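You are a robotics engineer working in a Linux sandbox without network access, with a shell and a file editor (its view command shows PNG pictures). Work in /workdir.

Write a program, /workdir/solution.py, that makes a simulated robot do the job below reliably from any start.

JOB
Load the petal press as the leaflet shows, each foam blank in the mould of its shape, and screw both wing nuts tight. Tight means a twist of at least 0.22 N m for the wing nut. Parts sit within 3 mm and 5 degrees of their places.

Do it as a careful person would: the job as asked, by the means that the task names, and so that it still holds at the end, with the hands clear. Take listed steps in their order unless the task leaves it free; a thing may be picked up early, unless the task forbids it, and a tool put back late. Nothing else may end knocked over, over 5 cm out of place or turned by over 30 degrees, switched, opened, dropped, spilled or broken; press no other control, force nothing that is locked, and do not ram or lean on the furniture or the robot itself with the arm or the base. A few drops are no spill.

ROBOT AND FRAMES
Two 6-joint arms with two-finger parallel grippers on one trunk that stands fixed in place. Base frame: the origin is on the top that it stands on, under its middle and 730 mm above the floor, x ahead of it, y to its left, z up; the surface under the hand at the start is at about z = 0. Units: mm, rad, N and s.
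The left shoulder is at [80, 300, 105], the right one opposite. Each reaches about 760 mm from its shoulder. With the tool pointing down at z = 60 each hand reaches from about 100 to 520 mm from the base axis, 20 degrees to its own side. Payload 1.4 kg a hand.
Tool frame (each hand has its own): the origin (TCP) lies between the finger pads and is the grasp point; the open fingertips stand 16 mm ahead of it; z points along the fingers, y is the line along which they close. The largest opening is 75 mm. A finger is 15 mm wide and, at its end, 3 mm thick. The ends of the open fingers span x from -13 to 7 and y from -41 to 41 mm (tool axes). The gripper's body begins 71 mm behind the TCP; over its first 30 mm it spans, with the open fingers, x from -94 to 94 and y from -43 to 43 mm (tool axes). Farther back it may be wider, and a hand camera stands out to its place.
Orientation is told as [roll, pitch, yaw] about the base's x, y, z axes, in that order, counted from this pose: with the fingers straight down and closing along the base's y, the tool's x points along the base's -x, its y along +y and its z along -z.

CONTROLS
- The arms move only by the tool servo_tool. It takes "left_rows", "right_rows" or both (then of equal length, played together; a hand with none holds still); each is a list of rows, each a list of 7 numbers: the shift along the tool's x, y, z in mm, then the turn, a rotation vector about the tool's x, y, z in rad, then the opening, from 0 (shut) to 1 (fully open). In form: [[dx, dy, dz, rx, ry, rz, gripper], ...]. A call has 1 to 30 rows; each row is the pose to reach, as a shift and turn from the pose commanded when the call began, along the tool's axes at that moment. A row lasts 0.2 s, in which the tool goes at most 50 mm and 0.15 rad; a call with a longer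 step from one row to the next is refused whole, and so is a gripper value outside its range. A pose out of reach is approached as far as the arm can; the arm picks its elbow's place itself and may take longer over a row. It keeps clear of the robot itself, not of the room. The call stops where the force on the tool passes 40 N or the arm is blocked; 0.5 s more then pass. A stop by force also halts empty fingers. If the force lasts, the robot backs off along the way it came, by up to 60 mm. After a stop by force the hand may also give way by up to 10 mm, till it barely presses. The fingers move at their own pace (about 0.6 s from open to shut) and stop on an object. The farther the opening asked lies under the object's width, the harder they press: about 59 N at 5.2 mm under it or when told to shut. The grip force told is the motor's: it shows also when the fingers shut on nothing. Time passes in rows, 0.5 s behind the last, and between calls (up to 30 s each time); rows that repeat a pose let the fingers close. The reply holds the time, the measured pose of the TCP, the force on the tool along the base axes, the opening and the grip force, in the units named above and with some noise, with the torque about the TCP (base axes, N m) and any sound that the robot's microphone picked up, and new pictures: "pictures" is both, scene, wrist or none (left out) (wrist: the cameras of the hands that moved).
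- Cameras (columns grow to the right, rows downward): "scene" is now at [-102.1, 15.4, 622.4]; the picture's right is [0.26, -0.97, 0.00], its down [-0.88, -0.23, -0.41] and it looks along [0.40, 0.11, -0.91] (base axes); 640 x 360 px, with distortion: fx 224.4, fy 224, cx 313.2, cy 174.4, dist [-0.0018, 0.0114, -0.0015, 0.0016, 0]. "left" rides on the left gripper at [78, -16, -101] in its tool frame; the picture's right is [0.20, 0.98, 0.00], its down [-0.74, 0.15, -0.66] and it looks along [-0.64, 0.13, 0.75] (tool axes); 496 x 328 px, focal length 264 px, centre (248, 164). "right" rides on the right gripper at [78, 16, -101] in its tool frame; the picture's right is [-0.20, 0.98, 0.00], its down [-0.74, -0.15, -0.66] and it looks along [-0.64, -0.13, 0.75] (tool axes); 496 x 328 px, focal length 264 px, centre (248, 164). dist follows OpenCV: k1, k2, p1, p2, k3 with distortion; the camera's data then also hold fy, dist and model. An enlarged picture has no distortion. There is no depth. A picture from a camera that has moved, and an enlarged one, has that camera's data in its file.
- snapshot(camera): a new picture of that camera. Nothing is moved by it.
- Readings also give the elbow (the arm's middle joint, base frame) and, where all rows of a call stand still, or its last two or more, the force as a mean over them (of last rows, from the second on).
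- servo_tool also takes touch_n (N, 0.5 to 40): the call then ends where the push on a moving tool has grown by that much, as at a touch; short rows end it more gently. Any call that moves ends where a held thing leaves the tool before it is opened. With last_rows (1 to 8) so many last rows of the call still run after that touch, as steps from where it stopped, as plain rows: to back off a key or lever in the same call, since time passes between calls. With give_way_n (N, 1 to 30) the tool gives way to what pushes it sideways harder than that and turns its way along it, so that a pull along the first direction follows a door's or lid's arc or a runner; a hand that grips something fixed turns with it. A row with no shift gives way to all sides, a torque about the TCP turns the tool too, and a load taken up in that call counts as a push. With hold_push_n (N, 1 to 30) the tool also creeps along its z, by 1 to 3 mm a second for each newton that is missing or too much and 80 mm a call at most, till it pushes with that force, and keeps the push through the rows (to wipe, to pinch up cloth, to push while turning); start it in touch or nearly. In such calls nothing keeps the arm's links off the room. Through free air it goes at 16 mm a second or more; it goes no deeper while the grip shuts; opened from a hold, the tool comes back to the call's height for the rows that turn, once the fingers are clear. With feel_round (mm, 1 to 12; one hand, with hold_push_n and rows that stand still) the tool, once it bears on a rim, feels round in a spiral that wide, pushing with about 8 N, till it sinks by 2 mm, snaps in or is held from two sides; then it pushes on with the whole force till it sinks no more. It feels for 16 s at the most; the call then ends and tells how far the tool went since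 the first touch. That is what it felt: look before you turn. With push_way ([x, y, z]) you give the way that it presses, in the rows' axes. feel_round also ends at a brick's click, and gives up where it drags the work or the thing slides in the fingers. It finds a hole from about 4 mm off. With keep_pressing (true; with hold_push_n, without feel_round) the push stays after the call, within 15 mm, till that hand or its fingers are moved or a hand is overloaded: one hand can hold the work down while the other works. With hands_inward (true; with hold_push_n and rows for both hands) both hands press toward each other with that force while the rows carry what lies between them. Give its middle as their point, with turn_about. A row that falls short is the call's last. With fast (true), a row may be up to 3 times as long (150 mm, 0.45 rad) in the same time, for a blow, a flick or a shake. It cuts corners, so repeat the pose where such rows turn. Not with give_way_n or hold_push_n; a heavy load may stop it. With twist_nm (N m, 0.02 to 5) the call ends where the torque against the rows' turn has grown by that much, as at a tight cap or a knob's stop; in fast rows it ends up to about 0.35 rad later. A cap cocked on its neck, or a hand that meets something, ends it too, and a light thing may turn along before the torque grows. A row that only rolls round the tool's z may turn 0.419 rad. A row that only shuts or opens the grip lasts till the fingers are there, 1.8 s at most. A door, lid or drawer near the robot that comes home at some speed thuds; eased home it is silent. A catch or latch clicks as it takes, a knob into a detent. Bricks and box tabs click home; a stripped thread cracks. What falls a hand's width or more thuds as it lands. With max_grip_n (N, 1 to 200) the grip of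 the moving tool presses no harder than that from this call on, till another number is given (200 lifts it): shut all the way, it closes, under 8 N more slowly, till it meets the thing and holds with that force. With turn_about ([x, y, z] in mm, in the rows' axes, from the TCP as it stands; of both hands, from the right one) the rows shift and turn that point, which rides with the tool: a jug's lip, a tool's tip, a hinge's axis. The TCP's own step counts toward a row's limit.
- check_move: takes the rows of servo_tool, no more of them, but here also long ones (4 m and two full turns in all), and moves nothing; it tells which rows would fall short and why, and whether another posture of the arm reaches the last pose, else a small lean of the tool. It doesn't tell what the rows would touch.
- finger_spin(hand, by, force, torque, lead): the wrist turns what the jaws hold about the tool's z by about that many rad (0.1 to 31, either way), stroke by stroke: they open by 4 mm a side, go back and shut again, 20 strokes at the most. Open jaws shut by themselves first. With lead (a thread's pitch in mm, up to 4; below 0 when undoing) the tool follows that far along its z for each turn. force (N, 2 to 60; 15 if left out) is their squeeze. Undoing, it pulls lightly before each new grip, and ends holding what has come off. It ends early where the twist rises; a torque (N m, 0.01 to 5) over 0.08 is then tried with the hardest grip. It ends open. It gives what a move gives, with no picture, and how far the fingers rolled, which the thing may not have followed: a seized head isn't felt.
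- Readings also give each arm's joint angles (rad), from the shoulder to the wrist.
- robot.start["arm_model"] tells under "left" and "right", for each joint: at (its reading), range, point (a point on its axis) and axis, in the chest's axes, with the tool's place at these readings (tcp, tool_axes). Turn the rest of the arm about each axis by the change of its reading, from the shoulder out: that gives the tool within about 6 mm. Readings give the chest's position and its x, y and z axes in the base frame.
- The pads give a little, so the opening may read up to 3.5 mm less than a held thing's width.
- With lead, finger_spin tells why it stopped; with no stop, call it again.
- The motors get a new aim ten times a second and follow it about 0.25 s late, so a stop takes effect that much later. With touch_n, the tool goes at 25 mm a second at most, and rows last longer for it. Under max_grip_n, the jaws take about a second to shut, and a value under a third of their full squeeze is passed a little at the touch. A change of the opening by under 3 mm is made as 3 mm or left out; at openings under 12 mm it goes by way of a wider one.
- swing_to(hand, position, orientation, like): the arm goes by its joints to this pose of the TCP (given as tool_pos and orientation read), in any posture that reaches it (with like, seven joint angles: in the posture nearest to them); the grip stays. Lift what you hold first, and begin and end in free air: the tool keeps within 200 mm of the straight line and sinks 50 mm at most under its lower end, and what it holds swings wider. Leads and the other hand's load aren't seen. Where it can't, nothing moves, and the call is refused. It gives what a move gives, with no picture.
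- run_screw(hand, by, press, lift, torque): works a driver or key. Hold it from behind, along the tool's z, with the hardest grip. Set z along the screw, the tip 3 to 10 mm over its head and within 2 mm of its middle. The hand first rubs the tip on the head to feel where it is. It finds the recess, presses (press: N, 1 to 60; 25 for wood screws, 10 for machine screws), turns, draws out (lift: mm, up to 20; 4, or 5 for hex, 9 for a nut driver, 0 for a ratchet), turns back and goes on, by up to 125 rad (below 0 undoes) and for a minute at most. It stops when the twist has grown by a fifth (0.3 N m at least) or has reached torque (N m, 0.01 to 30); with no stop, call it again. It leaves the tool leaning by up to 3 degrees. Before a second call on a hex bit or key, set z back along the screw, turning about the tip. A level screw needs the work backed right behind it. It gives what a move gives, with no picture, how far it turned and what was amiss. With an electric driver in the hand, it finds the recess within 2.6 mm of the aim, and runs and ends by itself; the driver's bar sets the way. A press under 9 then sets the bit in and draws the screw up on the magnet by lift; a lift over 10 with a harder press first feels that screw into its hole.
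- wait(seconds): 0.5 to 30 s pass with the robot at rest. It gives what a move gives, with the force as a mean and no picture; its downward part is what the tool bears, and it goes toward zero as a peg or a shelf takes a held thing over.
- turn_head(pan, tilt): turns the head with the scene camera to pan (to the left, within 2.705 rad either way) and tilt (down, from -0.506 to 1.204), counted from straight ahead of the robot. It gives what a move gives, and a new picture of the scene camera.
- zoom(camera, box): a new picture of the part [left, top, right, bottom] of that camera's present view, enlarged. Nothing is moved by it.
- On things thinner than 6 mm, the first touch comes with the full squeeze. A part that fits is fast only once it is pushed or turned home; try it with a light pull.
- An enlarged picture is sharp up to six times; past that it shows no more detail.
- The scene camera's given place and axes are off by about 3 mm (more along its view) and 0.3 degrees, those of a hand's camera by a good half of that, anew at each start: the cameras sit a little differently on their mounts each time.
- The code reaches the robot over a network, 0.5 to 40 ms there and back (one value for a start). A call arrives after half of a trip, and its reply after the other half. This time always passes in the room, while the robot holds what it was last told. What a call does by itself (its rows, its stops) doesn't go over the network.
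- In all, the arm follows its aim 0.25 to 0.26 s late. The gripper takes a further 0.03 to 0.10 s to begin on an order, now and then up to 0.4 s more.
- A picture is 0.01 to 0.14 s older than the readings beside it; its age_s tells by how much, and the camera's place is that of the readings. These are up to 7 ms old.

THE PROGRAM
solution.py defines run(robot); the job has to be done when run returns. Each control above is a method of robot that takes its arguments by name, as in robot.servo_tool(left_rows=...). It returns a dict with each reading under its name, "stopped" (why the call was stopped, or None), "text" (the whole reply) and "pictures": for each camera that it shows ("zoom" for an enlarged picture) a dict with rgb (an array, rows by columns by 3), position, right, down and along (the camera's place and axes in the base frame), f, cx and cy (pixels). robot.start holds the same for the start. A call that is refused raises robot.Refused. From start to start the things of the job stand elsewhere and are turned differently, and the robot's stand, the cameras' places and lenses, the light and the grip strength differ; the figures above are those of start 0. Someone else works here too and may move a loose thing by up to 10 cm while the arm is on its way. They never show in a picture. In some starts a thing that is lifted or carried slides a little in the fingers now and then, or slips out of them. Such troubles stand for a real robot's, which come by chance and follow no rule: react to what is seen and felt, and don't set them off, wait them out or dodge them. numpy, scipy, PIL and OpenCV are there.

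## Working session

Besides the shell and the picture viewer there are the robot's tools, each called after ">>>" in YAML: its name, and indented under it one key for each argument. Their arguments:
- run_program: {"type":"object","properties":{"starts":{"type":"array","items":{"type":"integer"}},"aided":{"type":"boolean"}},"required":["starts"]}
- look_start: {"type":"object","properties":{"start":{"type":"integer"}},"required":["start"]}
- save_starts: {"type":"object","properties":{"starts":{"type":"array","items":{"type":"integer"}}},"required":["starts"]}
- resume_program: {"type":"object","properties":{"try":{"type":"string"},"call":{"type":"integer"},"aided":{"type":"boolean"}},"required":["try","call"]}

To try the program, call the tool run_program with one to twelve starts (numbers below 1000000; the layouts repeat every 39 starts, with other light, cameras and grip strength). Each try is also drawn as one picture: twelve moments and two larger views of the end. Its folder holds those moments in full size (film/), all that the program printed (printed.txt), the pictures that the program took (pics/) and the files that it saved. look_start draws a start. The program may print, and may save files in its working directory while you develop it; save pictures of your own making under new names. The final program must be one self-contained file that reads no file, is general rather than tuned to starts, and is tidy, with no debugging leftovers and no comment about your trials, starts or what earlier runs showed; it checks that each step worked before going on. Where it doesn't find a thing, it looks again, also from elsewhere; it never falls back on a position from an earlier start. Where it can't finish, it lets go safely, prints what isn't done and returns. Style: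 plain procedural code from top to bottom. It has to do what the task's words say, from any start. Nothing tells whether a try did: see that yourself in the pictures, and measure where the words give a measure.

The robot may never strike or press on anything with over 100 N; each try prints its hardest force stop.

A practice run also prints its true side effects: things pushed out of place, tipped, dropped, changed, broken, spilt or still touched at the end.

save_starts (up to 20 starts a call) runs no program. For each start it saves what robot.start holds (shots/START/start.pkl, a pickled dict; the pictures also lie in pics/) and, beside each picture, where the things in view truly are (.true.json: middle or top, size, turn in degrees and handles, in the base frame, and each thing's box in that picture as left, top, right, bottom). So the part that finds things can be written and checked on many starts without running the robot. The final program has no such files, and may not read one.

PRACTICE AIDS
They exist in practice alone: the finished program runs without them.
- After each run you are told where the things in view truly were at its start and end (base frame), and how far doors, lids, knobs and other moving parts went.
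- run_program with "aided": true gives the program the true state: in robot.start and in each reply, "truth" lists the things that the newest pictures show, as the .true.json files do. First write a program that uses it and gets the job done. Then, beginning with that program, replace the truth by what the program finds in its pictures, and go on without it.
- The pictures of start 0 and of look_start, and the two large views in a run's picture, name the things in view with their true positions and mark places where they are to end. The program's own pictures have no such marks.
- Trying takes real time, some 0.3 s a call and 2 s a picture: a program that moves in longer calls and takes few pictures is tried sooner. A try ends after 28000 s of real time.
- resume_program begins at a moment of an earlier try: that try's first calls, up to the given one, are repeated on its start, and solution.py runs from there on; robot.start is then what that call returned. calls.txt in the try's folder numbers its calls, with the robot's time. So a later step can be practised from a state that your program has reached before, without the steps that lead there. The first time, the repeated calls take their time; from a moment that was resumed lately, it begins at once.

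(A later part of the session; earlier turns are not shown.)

```bash
cd /workdir && wc -l src/*.py && cat src/1_geometry.py src/2_models.py
```

```text
  158 src/1_geometry.py
  148 src/2_models.py
  158 src/3_filter.py
  213 src/4_vision.py
  285 src/5_motion.py
  226 src/6_survey.py
  356 src/7_handling.py
  272 src/8_job.py
   81 src/9_run.py
 1897 total
"""Loads the petal press in the leaflet's order and screws both wing nuts tight.

The head camera surveys the table, and the hand cameras measure each thing before it is taken and each
place before something is put there. Every picture is fitted with a wire model of the thing. One Kalman
filter turns these fits into the poses of the things and the errors of the arms and cameras.

Units: mm, rad, N. A pose is a 4 x 4 matrix. A thing's frame lies in the middle of its underside, with x
along its length and z up.
"""
from functools import lru_cache
from itertools import product
from types import SimpleNamespace

import cv2
import numpy as np
from scipy.linalg import block_diag
from scipy.sparse.csgraph import dijkstra
from scipy.spatial import ConvexHull
from scipy.spatial.transform import Rotation

DEG = np.pi / 180
HANDS = ("left", "right")
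S = SimpleNamespace()  # all that the program knows of the robot and the table


class Setback(Exception):
    """A step has gone wrong and has to be begun again."""


class Slip(Setback):
    """A thing has left the fingers."""


# ---------------------------------------------------------------- poses and solids

def pose(place=(0, 0, 0), turn=(0, 0, 0)):
    T = np.eye(4)
    T[:3, :3] = cv2.Rodrigues(np.asarray(turn, float))[0]
    T[:3, 3] = place
    return T


def frame(place, *axes):
    T = pose(place)
    T[:3, :3] = np.transpose(axes)
    return T


def shift(x=0, y=0, z=0):
    return pose((x, y, z))


def turn(x=0, y=0, z=0):
    return pose(turn=(x, y, z))


def inv(T):
    return frame(-T[:3, 3] @ T[:3, :3], *T[:3, :3])


def apply(T, points):
    return np.asarray(points, float) @ T[:3, :3].T + T[:3, 3]


def nudge(T, d):
    """T after a shift and turn d along its own axes."""
    return T @ pose(d[:3], d[3:])


def between(A, B):
    """The shift and turn along A's axes that lead from A to B."""
    D = inv(A) @ B
    return np.r_[D[:3, 3], Rotation.from_matrix(D[:3, :3]).as_rotvec()]


def heading(T):
    return np.arctan2(T[1, 0], T[0, 0])


def norm(v):
    return np.linalg.norm(v, axis=-1)


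def oval(a, b, power=1.0, corners=20):
    t = np.arange(corners) * 2 * np.pi / corners
    return np.c_[a * np.cos(t), b * np.sign(np.sin(t)) * np.abs(np.sin(t)) ** power]


def solid(corners, spacing=3.0):
    """A convex body: its planes, and points along its edges with the tangent and the two faces' normals."""
    corners = np.array(list(corners), float)
    hull = ConvexHull(corners)
    edges = []
    for face, (triangle, neighbours) in enumerate(zip(hull.simplices, hull.neighbors)):
        for k, other in enumerate(neighbours):
            n1, n2 = hull.equations[face, :3], hull.equations[other, :3]
            if other > face and n1 @ n2 < 0.9999:
                a, b = corners[np.delete(triangle, k)]
                count = max(1, round(norm(b - a) / spacing))
                edges += [[*(a + (b - a) * (i + 0.5) / count), *((b - a) / norm(b - a)), *n1, *n2]
                          for i in range(count)]
    return SimpleNamespace(planes=np.unique(hull.equations.round(6), axis=0), edges=np.array(edges), corners=corners,
                           low=corners.min(axis=0)[:, None], high=corners.max(axis=0)[:, None])


def box(xs, ys, zs, spacing=3.0):
    return solid(product(xs, ys, zs), spacing)


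def prism(outline, z0, z1, spacing=3.0):
    return solid([(x, y, z) for x, y in outline for z in (z0, z1)], spacing)


def rim(outline, z):
    """Edge points round a hole in a level face."""
    along = np.roll(outline, -1, axis=0) - outline
    tx, ty = (along / norm(along)[:, None]).T
    zero = np.zeros(len(outline))
    return np.c_[outline + along / 2, zero + z, tx, ty, zero, zero, zero, zero + 1, -ty, tx, zero]


def shape(solids, rims=()):
    edges = np.vstack([s.edges for s in solids] + list(rims))
    corners = np.vstack([s.corners for s in solids])
    points = np.vstack([corners, edges[:, :3]])
    return SimpleNamespace(solids=solids, edges=edges, corners=corners, points=points, radius=norm(corners).max(),
                           probes=points[np.unique(np.round(points / 4), axis=0, return_index=True)[1]])


def outside(body, points):
    """How far each point lies outside a shape, at the least."""
    return np.min([(points @ s.planes[:, :3].T + s.planes[:, 3]).max(axis=1) for s in body.solids], axis=0)


def gap(a, A, b, B):
    """The distance between shape a at pose A and shape b at pose B, 30 mm at the most."""
    D, least = inv(A) @ B, 30.0
    for body, points in ((a, apply(D, b.probes)), (b, apply(inv(D), a.probes))):
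        columns = np.ascontiguousarray(points.T)
        for part in body.solids:
            near = columns[:, np.maximum(part.low - columns, columns - part.high).max(axis=0) < least]
            least = (part.planes[:, :3] @ near + part.planes[:, 3:]).max(axis=0).min(initial=least)
    return least


def hidden(body, eye, points, margin):
    """Which points the shape, grown by margin, hides from the eye (all in the shape's frame)."""
    result = np.zeros(len(points), bool)
    for s in body.solids:
        a = s.planes[:, :3] @ eye + s.planes[:, 3] - margin
        b = points @ s.planes[:, :3].T + s.planes[:, 3] - margin
        t = a / np.where(a == b, 1e-9, a - b)
        enter = np.where((a > 0) & (b <= 0), t, 0).max(axis=1, initial=0)
        leave = np.where((a <= 0) & (b > 0), t, 1).min(axis=1, initial=1)
        result |= ~((a > 0) & (b > 0)).any(axis=1) & (enter < leave)
    return result


# ---------------------------------------------------------------- the kit

LAYERS = (("blue", "leaf"), ("orange", "lily"), ("teal", "tulip"))  # the leaflet's moulds and blanks, bottom up
BLANKS = {"leaf": (44.5, 17.0, 2.0), "lily": (40.5, 19.5, 1.37), "tulip": (32.5, 21.0, 0.95)}
STUD_X, STUD_R, STUD_TOP = 70.0, 4.0, 118.0
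BASE_H, PLATE_H, BAR_H, BLANK_H, WASHER_H = 14.0, 12.0, 14.0, 3.0, 2.0
BOARD_H, PEDESTAL_H, HOLLOW = 6.0, 14.0, 3.5
HUB_R, HUB_H, PITCH, THREAD_TOP = 8.25, 11.65, 1.25, 109.3  # a nut slides on freely down to THREAD_TOP
WING = ((8, 3.2), (13.8, 4.7), (19.6, 12.8), (18.7, 19.2), (17.5, 20.7), (15.7, 21.4), (12.3, 21.1), (10.9, 20.2), (6.8, 11.2))
TIGHT = 0.22
FLAT = ("blank", "washer")


def plate_shape(width, height, rims=()):
    holes = [rim(oval(4.9, 4.9) + (x, 0), height) for x in (-STUD_X, STUD_X)]
    return shape([box((-85, 85), (-width / 2, width / 2), (0, height))], holes + list(rims))


@lru_cache(maxsize=None)
def blank_shape(name, width):
    a, _, power = BLANKS[name]
    return shape([prism(oval(a, width / 2, power), 0, BLANK_H)])


def kit_shapes():
    studs = [prism(oval(STUD_R, STUD_R, corners=16) + (x, 0), BASE_H, STUD_TOP) for x in (-STUD_X, STUD_X)]
    wings = [solid([(x, side * r, z) for r, z in WING for x in (-1.65, 1.65)], 1.5) for side in (-1, 1)]
    shapes = {"base": shape([box((-100, 100), (-50, 50), (0, BASE_H))] + studs), "bar": plate_shape(48, BAR_H)}
    for colour, blank in LAYERS:
        a, b, power = BLANKS[blank]
        shapes[colour + " mould"] = plate_shape(56, PLATE_H, [rim(oval(a + 1, b + 1, power), PLATE_H)])
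        shapes[colour + " cover"] = plate_shape(56, PLATE_H)
        shapes[blank] = blank_shape(blank, 2 * b)
    for k in "12":
        shapes["washer " + k] = shape([prism(oval(12, 12, corners=36), 0, WASHER_H)], [rim(oval(4.7, 4.7), WASHER_H)])
        shapes["nut " + k] = shape([prism(oval(HUB_R, HUB_R, corners=32), 0, HUB_H, 1.5)] + wings)
    return shapes


SHAPES = kit_shapes()


def grip_width(name):
    return 2 * SHAPES[name].points[:, 1].max()


def on_ends(grasp):
    """Whether a tool pose in a thing's frame closes along its z, as on the hub of a nut that lies on its side."""
    return abs(grasp[2, 1]) > 0.7


def open_width(name, grasp=np.eye(4)):
    return 36 if on_ends(grasp) else round(min(grip_width(name) + 14, FULL_OPENING))


def kind_of(name):
    return "blank" if name in BLANKS else name.split()[0] if name.startswith(("base", "washer", "nut")) else "plate"


# ---------------------------------------------------------------- the robot

# Joints, the same way round for both arms: base yaw, shoulder, elbow and wrist pitch, wrist yaw, roll.
ARM_FOOT = {"left": np.array([60.0, 300.0, 0.0]), "right": np.array([60.0, -300.0, 0.0])}
SHOULDER_OUT, SHOULDER_UP, UPPER_ARM, WRIST_LINK = 20.1, 104.9, 264.0, 74.0
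FOREARM, FOREARM_BEND = np.hypot(245.0, 60.0), np.arctan2(60.0, 245.0)
WRIST_IN_TOOL = np.array([-44.0, 0.0, -166.3])
JOINT_LOW = np.array([-2.55, -1.536, 0.035, -1.536, -1.536, -2.059])
JOINT_HIGH = np.array([2.55, 2.059, 3.054, 1.536, 1.536, 2.059])
FULL_OPENING, FINGERTIP = 75.0, 16.0
FINGER = ((13.4, -5.3, -0.3, 2.5), (-13.15, -30.0, 0.8, 7.2), (-56.0, -61.5, 2.5, 25.1))  # z, rear x, inner, outer y
MOUNT = {hand: shift(77.6, 16.1 * side, -101.2) @ turn(z=0.204 * side) @ turn(y=-0.7163) @ turn(z=np.pi / 2)
         for hand, side in zip(HANDS, (-1, 1))}  # the hand cameras in the tool frames
HAND_BODY = shape([box((-94, 8), (-48, 48), (-101, -64), 8)])
DOWN = turn(y=np.pi)  # the tool pointing straight down


@lru_cache(maxsize=None)
def finger_shape(opening, spacing=3.0):
    levels = [[(x, opening / 2 + y, z) for x in (rear, 6.5) for y in (inner, outer)] for z, rear, inner, outer in FINGER]
    fingers = shape([solid(np.array(a + b) * (1, side, 1), spacing) for a, b in zip(levels, levels[1:]) for side in (-1, 1)])
    fingers.edges = fingers.edges[(np.abs(fingers.edges[:, 5]) > 0.1) | (fingers.edges[:, 2] > 0)]  # not the seams
    return fingers


@lru_cache(maxsize=None)
def hand_shape(hand, opening):
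    """Fingers, body, wrist motor and camera, for keeping clear of things."""
    y = MOUNT[hand][1, 3]
    parts = [box((-94, 8), (-58, 58), (-101, -56), 8), box((-80, -8), (-36, 36), (-205, -101), 12),
             box((58, 96), (y - 19, y + 19), (-122, -82), 8), box((0, 70), (y - 14, y + 14), (-135, -100), 12)]
    return shape(finger_shape(opening, 5.0).solids + parts)


def other_hand(hand):
    return HANDS[hand == "left"]


def arm_points(hand, q):
    """Shoulder, elbow, wrist pitch joint and wrist centre."""
    out, up = np.array([np.cos(q[0]), np.sin(q[0]), 0]), np.array([0, 0, 1.0])
    points = [ARM_FOOT[hand] + SHOULDER_OUT * out + SHOULDER_UP * up]
    for length, angle in ((UPPER_ARM, q[1]), (FOREARM, q[1] + q[2] - FOREARM_BEND), (WRIST_LINK, q[1] + q[2] + q[3])):
        points.append(points[-1] + length * (np.sin(angle) * out + np.cos(angle) * up))
    return np.array(points)


def arm_shape(hand, q):
    """The arm's pillar and links in the base frame."""
    joints = np.vstack([ARM_FOOT[hand], arm_points(hand, q)])
    ball = np.array([c for c in product((-1, 0, 1), repeat=3) if any(c)])
    ball = ball / norm(ball)[:, None]
    return shape([solid(np.vstack([a + r * ball, b + r * ball]), 40)
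                  for a, b, r in zip(joints, joints[1:], (55, 55, 50, 50))])


def forward(hand, q):
    T = turn(z=q[0]) @ turn(y=q[1] + q[2] + q[3]) @ turn(x=-q[4]) @ turn(z=q[5])
    T[:3, 3] = arm_points(hand, q)[-1] - T[:3, :3] @ WRIST_IN_TOOL
    return T


def backward(hand, T):
    """The joint angles for a tool pose; the arm is stretched out where the pose is too far away."""
    wrist = apply(T, WRIST_IN_TOOL) - ARM_FOOT[hand]
    yaw = np.arctan2(wrist[1], wrist[0])
    M = turn(z=-yaw) @ T
    pitch = np.arctan2(M[0, 2], M[2, 2]) % (2 * np.pi)
    out = np.hypot(*wrist[:2]) - SHOULDER_OUT - WRIST_LINK * np.sin(pitch)
    up = wrist[2] - SHOULDER_UP - WRIST_LINK * np.cos(pitch)
    bend = np.arccos(np.clip((out ** 2 + up ** 2 - UPPER_ARM ** 2 - FOREARM ** 2) / (2 * UPPER_ARM * FOREARM), -1, 1))
    shoulder = np.arctan2(out, up) - np.arctan2(FOREARM * np.sin(bend), UPPER_ARM + FOREARM * np.cos(bend))
    elbow = bend + FOREARM_BEND
    return np.array([yaw, shoulder, elbow, pitch - shoulder - elbow, np.arcsin(np.clip(M[1, 2], -1, 1)),
                     np.arctan2(M[1, 0], M[1, 1])])


def joint_room(q):
    """How far the joints are from their limits, and the arm from being stretched out or over its own foot."""
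    out = (arm_points("left", np.r_[0, q[1:]])[-1] - ARM_FOOT["left"])[0]
    return min((q - JOINT_LOW).min(), (JOINT_HIGH - q).min(), q[2] - FOREARM_BEND - 0.35, (out - 50) / 300)


def read_pose(reply, hand):
    T = pose(reply[hand + "_tool_pos"])
    T[:3, :3] = Rotation.from_euler("xyz", reply[hand + "_orientation"]).as_matrix() @ DOWN[:3, :3]
    return T
```

```bash
cd /workdir && cat src/3_filter.py src/4_vision.py
```

```text
# ---------------------------------------------------------------- the filter

# A joint's true angle differs from its reading by its zero, by its backlash and sag, and by a rest, its play.
BACKLASH = np.array([0.15, 0.04, 0.02, 0.045, 0.07, 0.03]) * DEG
SAG = np.array([0.0, 0.27, 0.2, 0.2, 0.13, 0.06]) * DEG
PLAY = np.array([0.09, 0.09, 0.09, 0.13, 0.11, 0.15]) * DEG
HOME = np.array([0, 25, 75, 80, 0, 0]) * DEG  # here the TCP's place is read truly


def spread(x, y, z, roll, pitch, yaw):
    """Standard deviations of a pose, from mm and degrees."""
    return np.array([x, y, z, roll * DEG, pitch * DEG, yaw * DEG])


def reset_state(key, sigma):
    """Starts an estimate anew: zero, with these standard deviations and no ties to the others."""
    if key not in S.slot:
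        S.slot[key] = np.arange(len(sigma)) + len(S.x)
        S.x, S.P = np.r_[S.x, np.zeros(len(sigma))], block_diag(S.P, np.eye(len(sigma)))
    k = S.slot[key]
    S.x[k] = S.P[k, :] = S.P[:, k] = 0
    S.P[k, k] = np.square(sigma)


def start_filter():
    S.slot, S.x, S.P, S.things = {}, np.zeros(0), np.zeros((0, 0)), {}
    reset_state("scene", spread(3, 3, 7, 0.35, 0.35, 0.35))
    for hand in HANDS:
        reset_state(hand + " zeros", np.array([0.7, 0.8, 0.8, 3.2, 2.0, 2.5]) * DEG)
        reset_state(hand + " foot", (30, 20, 15))
        reset_state(hand + " sag", np.array([0.01, 0.2, 0.3, 0.15, 0.12, 0.1]) * DEG)
        reset_state(hand + " backlash", BACKLASH / 2)
        reset_state(hand + " play", PLAY)
        reset_state(hand + " mount", spread(1.5, 1.5, 3, 0.25, 0.25, 0.25))
        insist(lambda x: (tool_at(hand, HOME, x) - forward(hand, HOME))[:3, 3], (2, 1.5, 2), hand)


def joint_errors(hand, q, x):
    """What the true joint angles have beyond the read ones."""
    zeros, sag, backlash, play = (x[S.slot[hand + key]] for key in (" zeros", " sag", " backlash", " play"))
    pitch = q[1] + q[2] + q[3]
    wrist = np.sin(pitch) * np.cos(q[4])
    elbow = np.sin(q[1] + q[2] - FOREARM_BEND) + 0.4 * wrist
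    roll = np.sin(pitch) * np.sin(q[5]) - np.cos(pitch) * np.sin(q[4]) * np.cos(q[5])
    load = np.r_[0, 1.3 * np.sin(q[1]) + elbow, elbow, np.tanh([wrist / 0.3, np.cos(pitch) * np.sin(q[4]) / 0.25, roll / 0.5])]
    return zeros + (SAG + sag) * load - (BACKLASH + backlash) * S.arms[hand].slack + play


def tool_at(hand, q, x=None):
    x = S.x if x is None else x
    return pose(x[S.slot[hand + " foot"]]) @ forward(hand, q + joint_errors(hand, q, x))


def tool_pose(hand, x=None):
    return tool_at(hand, S.arms[hand].q, x)


def joints_for(hand, T):
    """The joint readings at which the tool truly stands at T."""
    q = backward(hand, pose(-S.x[S.slot[hand + " foot"]]) @ T)
    return q - joint_errors(hand, q - joint_errors(hand, q, S.x), S.x)


def holder_pose(holder, x):
    """The pose of what a thing moves with: a hand, the press's base or, as None, the table."""
    return tool_pose(holder, x) if holder in HANDS else thing_pose(holder, x) if holder else np.eye(4)


def held_pose(name, x=None):
    """A thing's pose in the frame of its holder."""
    return nudge(S.things[name].anchor, (S.x if x is None else x)[S.slot[name]])


def thing_pose(name, x=None):
    return holder_pose(S.things[name].holder, x) @ held_pose(name, x)


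def shape_of(name):
    """A thing's shape as it is now: fingers squash a foam blank."""
    holder = S.things[name].holder
    if name in BLANKS and holder in HANDS:
        return blank_shape(name, round(2 * max(S.arms[holder].opening, 10)) / 2 + 0.3)
    return SHAPES[name]


def eye_pose(view, x=None):
    x = S.x if x is None else x
    if view.camera == "scene":
        return nudge(view.given, x[S.slot["scene"]])
    return nudge(tool_pose(view.camera, x) @ MOUNT[view.camera], x[S.slot[view.camera + " mount"]])


def jacobian(function, *owners):
    """The derivative of function(x) by the states of these things, hands or the head."""
    owners = {*owners, *(S.things[name].holder for name in owners if name in S.things)}
    keys = [key for key in S.slot if key in owners or key.split()[0] in owners & set(HANDS)]
    here = function(S.x)
    J = np.zeros((len(here), len(S.x)))
    for i in np.concatenate([S.slot[key] for key in keys]):
        x = S.x.copy()
        x[i] += 1e-5
        J[:, i] = (function(x) - here) / 1e-5
    return J


def pose_jacobian(function, *owners):
    here = function(S.x)
    return jacobian(lambda x: between(here, function(x)), *owners)


def update(J, information, pull, floor=0):
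    """A Kalman update by a measurement of J x, given as its information and information times residual."""
    gain = S.P @ J.T @ np.linalg.inv(np.eye(len(J)) + information @ (J @ S.P @ J.T + floor))
    S.x = S.x + gain @ pull
    S.P = S.P - gain @ information @ J @ S.P
    S.P = (S.P + S.P.T) / 2


def insist(residual, sigma, *owners):
    """Tells the filter that residual(x) is zero within sigma."""
    information = np.diag(1 / np.square(sigma))
    update(jacobian(residual, *owners), information, -information @ residual(S.x))


def loosen(key, sigma):
    S.P[S.slot[key], S.slot[key]] += np.square(sigma)


def set_thing(name, T, sigma, holder=None):
    S.things[name] = SimpleNamespace(anchor=T, holder=holder)
    reset_state(name, sigma)


def attach(name, holder):
    """From now on the thing moves with this holder."""
    def local(x):
        return inv(holder_pose(holder, x)) @ thing_pose(name, x)

    F = np.eye(len(S.x))
    F[S.slot[name]] = pose_jacobian(local, name, holder)
    S.things[name] = SimpleNamespace(anchor=local(S.x), holder=holder)
    S.x[S.slot[name]] = 0
    S.P = F @ S.P @ F.T


def note_joints(hand, q):
    """Takes new joint readings; a joint that has moved has a new play."""
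    arm = S.arms[hand]
    kept = np.exp(-np.abs(q - arm.q) / 0.08)
    k = S.slot[hand + " play"]
    S.x[k] *= kept
    S.P[k, :] *= kept[:, None]
    S.P[:, k] *= kept
    loosen(hand + " play", PLAY * np.sqrt(1 - kept ** 2))
    arm.slack = np.clip(arm.slack + (q - arm.q) / (0.15 * DEG), -1, 1)
    arm.q = q


# ---------------------------------------------------------------- fitting models to pictures

NO_FIT = SimpleNamespace(quality=0.0, merit=-np.inf)


def as_view(camera, picture):
    given = frame(picture["position"], picture["right"], picture["down"], picture["along"])
    given[:3, :3] = Rotation.from_matrix(given[:3, :3]).as_matrix()
    return SimpleNamespace(camera=camera, given=given, rgb=picture["rgb"], f=picture["f"], blurred={},
                           centre=np.array([picture["cx"], picture["cy"]]), size=np.array(picture["rgb"].shape[1::-1]))


def project(view, points):
    """Pixels of points in the camera's frame."""
    return view.centre + view.f * points[..., :2] / np.maximum(points[..., 2:], 1)


def in_picture(view, pixels, margin=3):
    return ((pixels > margin) & (pixels < view.size - margin)).all(axis=-1)


def snapshot(hand):
    return as_view(hand, S.robot.snapshot(camera=hand)["pictures"][hand])


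def zoom(camera, points):
    """An enlarged picture that holds these points of the base frame, or None if they are out of view."""
    lens = S.lenses[camera]
    pixels = project(lens, apply(inv(eye_pose(lens)), points))
    if not in_picture(lens, pixels.mean(axis=0), -10):
        return None
    low, high = pixels.min(axis=0), pixels.max(axis=0)
    half = lens.size / 2 * np.clip(((high - low + 8) / lens.size).max(), 1 / (6 if camera == "scene" else 2.2), 1)
    middle = np.clip((low + high) / 2, half, lens.size - half)
    corners = [int(v) for v in (*np.ceil(middle - half), *np.floor(middle + half))]
    return as_view(camera, S.robot.zoom(camera=camera, box=corners)["pictures"]["zoom"])


def blurred(view, sigma):
    if sigma not in view.blurred:
        view.blurred[sigma] = cv2.GaussianBlur(view.rgb.astype(np.float32), (0, 0), sigma)
    return view.blurred[sigma]


def sample(image, pixels):
    grid = (pixels - 0.5).astype(np.float32).reshape(len(pixels), -1, 2)
    values = cv2.remap(image, grid[..., 0], grid[..., 1], cv2.INTER_LINEAR, borderMode=cv2.BORDER_REPLICATE)
    return values.reshape(pixels.shape[:-1] + image.shape[2:])


def blockers_for(view, name):
    """The shapes that may hide a thing, each with its pose in the camera's frame."""
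    found = [(shape_of(other), thing_pose(other)) for other in S.things if other != name]
    for hand in HANDS:
        opening = round(S.arms[hand].opening)
        if hand != view.camera:
            found += [(hand_shape(hand, opening), tool_pose(hand)), (arm_shape(hand, S.arms[hand].q), np.eye(4))]
        else:
            found += [(HAND_BODY, tool_pose(hand))] + [(finger_shape(opening), tool_pose(hand))] * (name != "fingers")
    back = inv(eye_pose(view))
    return [(body, back @ T) for body, T in found]


def visible_edges(view, body, Z, blockers):
    """The edge points of a shape at pose Z in the camera's frame that show, and whether each is on its outline."""
    eye, E = inv(Z)[:3, 3], body.edges
    facing = [((eye - E[:, :3]) * E[:, k:k + 3]).sum(axis=1) > 0 for k in (6, 9)]
    on_outline = facing[0] != facing[1]
    sharp = (E[:, 6:9] * E[:, 9:12]).sum(axis=1) < 0.5
    k = np.flatnonzero((on_outline | facing[0] & sharp) & (apply(Z, E[:, :3])[:, 2] > 20))
    k = k[in_picture(view, project(view, apply(Z, E[k, :3])))]
    k = k[~hidden(body, eye, E[k, :3], -0.3)]
    for other, B in blockers:
        k = k[~hidden(other, inv(B)[:3, 3], apply(inv(B) @ Z, E[k, :3]), 0.3)]
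    return E[k], on_outline[k]


def edge_pixels(view, edges, Z):
    """The pixels of edge points, their outward normals in the picture, and how the pixels move with the pose."""
    points = apply(Z, edges[:, :3])
    pixels = project(view, points)
    lens = np.zeros((len(points), 2, 3))
    lens[:, 0, 0] = lens[:, 1, 1] = 1
    lens[:, :, 2] = -points[:, :2] / points[:, 2:]
    G = lens @ Z[:3, :3] * (view.f / points[:, 2])[:, None, None]
    tangent = np.einsum("nij,nj->ni", G, edges[:, 3:6])
    normal = tangent[:, ::-1] * (1, -1) / np.maximum(norm(tangent), 1e-9)[:, None]
    outward = np.einsum("ni,nij,nj->n", normal, G, edges[:, 6:9] + edges[:, 9:12])
    return pixels, normal * np.where(outward < 0, -1, 1)[:, None], np.concatenate([G, np.cross(edges[:, None, :3], G)], 2)


def nearest_edges(view, pixels, normals, reach):
    """How far along each normal the likeliest edge lies, and how clear it is (0 to 1)."""
    steps = np.arange(-np.ceil(reach) - 1.5, np.ceil(reach) + 1.6, 0.5)
    line = pixels[:, None] + steps[:, None] * normals[:, None]
    aside = normals[:, None, ::-1] * (1, -1)
    colours = sum(sample(blurred(view, 0.7), line + k * aside) for k in (-1, 0, 1)) / 3
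    slope, steps = norm(colours[:, 2:] - colours[:, :-2]), steps[2:-2]
    before, here, after = slope[:, :-2], slope[:, 1:-1], slope[:, 2:]
    likely = ((here >= before) & (here > after) & (here > 2)) * np.sqrt(here) * np.exp(-(steps / reach) ** 2)
    best = np.arange(len(pixels)), likely.argmax(axis=1)
    a, b, c = before[best], here[best], after[best]
    offsets = steps[best[1]] + 0.25 * np.clip((a - c) / np.minimum(a - 2 * b + c, -1e-6), -1, 1)
    return offsets, (likely[best] > 0) * b ** 2 / (b ** 2 + 36)


def edge_maps(view, sigma):
    """For eight directions of the normal, how clear an edge there is near each pixel."""
    dx, dy = (cv2.Sobel(blurred(view, 1.0), cv2.CV_32F, *order) / 8 for order in ((1, 0), (0, 1)))
    slopes = [norm(dx * np.cos(a) + dy * np.sin(a)) for a in np.arange(8) * np.pi / 8]
    clear = [np.maximum(slopes[k] - slopes[k - 4], 0) ** 2 for k in range(8)]
    size = np.ones((2 * round(sigma) + 1,) * 2)
    return np.array([cv2.GaussianBlur(cv2.dilate(c / (c + 40), size), (0, 0), sigma) for c in clear])


def likely_starts(view, edges, weights, Z, prior):
    """Changes of the pose Z, drawn from the prior, that lay the edges on edges of the picture."""
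    pixels, normals, G = edge_pixels(view, edges, Z)
    doubt = np.median(np.sqrt(np.einsum("nij,jk,nik->n", G, prior, G)))
    starts = np.zeros((1, 6))
    if doubt < 2:
        return starts
    few = slice(None, None, 1 + len(edges) // 160)
    bins = np.round(np.arctan2(normals[few, 1], normals[few, 0]) * 8 / np.pi).astype(int) % 8
    root, random = np.linalg.cholesky(prior), np.random.default_rng(0)
    for width in (1.3, 0.4, 0.15):
        draws = np.vstack([starts, (starts[:, None] + width * random.normal(size=(len(starts), 3000 // len(starts), 6)))
                          .reshape(-1, 6)])
        moved = pixels[few] + np.einsum("nij,mj->mni", G[few], draws @ root.T)
        u, v = np.moveaxis(np.clip(moved, 0, view.size - 1).astype(int), -1, 0)
        maps = edge_maps(view, np.clip(doubt * width / 8, 0.7, 4))
        scores = maps[bins, v, u] @ weights[few] / weights[few].sum() - 0.004 * (draws ** 2).sum(axis=1)
        chosen = []
        while len(chosen) < (20 if width > 0.2 else 5) and scores.max() > -1:
            chosen.append(scores.argmax())
            scores[np.abs(moved[:, ::8] - moved[chosen[-1], ::8]).max(axis=(1, 2)) < 2 + doubt * width / 4] = -1
        starts = draws[chosen]
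    return np.vstack([np.zeros(6), starts @ root.T])


def refine(view, body, Z, prior, blockers, d):
    """Fits the edges from the change d of the pose Z on; blur may swell or shrink the outline a little."""
    stiffness = block_diag(np.linalg.inv(prior), 1 / 0.35 ** 2)
    for reach in (6, 4, 3, 2, 1.5, 1.5):
        if reach in (6, 2):
            edges, on_outline = visible_edges(view, body, nudge(Z, d), blockers)
            if len(edges) < 8:
                return NO_FIT
            weights = np.where(on_outline, 1, 0.5)
        pixels, normals, G = edge_pixels(view, edges, nudge(Z, d))
        offsets, clear = nearest_edges(view, pixels, normals, reach)
        J, change = np.c_[np.einsum("ni,nij->nj", normals, G), on_outline], np.zeros(7)
        for scale in np.geomspace(reach, max(0.6, reach / 4), 5):
            w = 0.5 * weights * clear / (1 + ((offsets - J @ change) / scale) ** 2) ** 2
            H = (J.T * w) @ J
            change = np.linalg.solve(H + stiffness, (J.T * w) @ offsets - stiffness[:, :6] @ d)
        d = between(Z, nudge(nudge(Z, d), change[:6]))
    quality = np.average(clear / (1 + (offsets - J @ change) ** 4), weights=weights)
    information = H[:6, :6] - np.outer(H[6, :6], H[6, :6]) / (H[6, 6] + stiffness[6, 6])
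    return SimpleNamespace(d=d, information=information, pull=(stiffness[:6, :6] + information) @ d, quality=quality,
                           count=len(edges),  #D
                           merit=quality - 0.004 * d @ stiffness[:6, :6] @ d)


def fit(view, body, Z, prior, blockers):
    edges, on_outline = visible_edges(view, body, Z, blockers)
    if len(edges) < 8:
        return NO_FIT
    starts = likely_starts(view, edges, np.where(on_outline, 1, 0.5), Z, prior)
    return max((refine(view, body, Z, prior, blockers, d) for d in starts), key=lambda f: f.merit)


def observe(view, name, least=0.55):
    """Fits a thing, or the camera's own fingers, in a picture just taken, and learns from it.
    True if it is there, False if it isn't, None if too little of it would show."""
    if view is None:
        return None
    if name == "fingers":
        body, target = finger_shape(S.arms[view.camera].opening), lambda x: tool_pose(view.camera, x)
    else:
        body, target = shape_of(name), lambda x: thing_pose(name, x)

    def relative(x):
        return inv(eye_pose(view, x)) @ target(x)

    J = pose_jacobian(relative, name, view.camera)
    floor = np.diag(spread(0.25, 0.25, 0.3, 0.15, 0.15, 0.1) ** 2)
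    Z, prior, blockers = relative(S.x), J @ S.P @ J.T + floor, blockers_for(view, name)
    shown = len(visible_edges(view, body, Z, blockers)[0])
    well_shown = shown > min(0.2 * len(body.edges), 110)
    if shown < 25:
        print(f"   fit {view.camera} {name}: only {shown}")  #D
        return None
    found = fit(view, body, Z, prior, blockers)
    if found.quality < 0.72 and well_shown and name != "fingers":
        wider = fit(view, body, Z, 4 * prior + np.diag(spread(4, 4, 1, 0.5, 0.5, 2.5) ** 2), blockers)
        found = wider if wider.quality > found.quality + 0.1 else found
    if found.quality < least:
        debug_fit(view, name, body, Z, found, 0)  #D
        return False if well_shown else None
    d = np.linalg.solve(np.linalg.inv(prior) + found.information, found.pull)
    surprise = d @ np.linalg.solve(prior, d)
    debug_fit(view, name, body, Z, found, surprise)  #D
    if surprise > 20 and not well_shown:
        return None
    if surprise > 20 and view.camera != "scene":
        loosen(view.camera + " play", 2 * PLAY)
    if surprise > 50 and name != "fingers":
        loosen(name, np.abs(found.d) * ((1, 1, 0, 0, 0, 1) if name == "base" else 1))
    update(J, found.information, found.pull, floor)
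    return True
```

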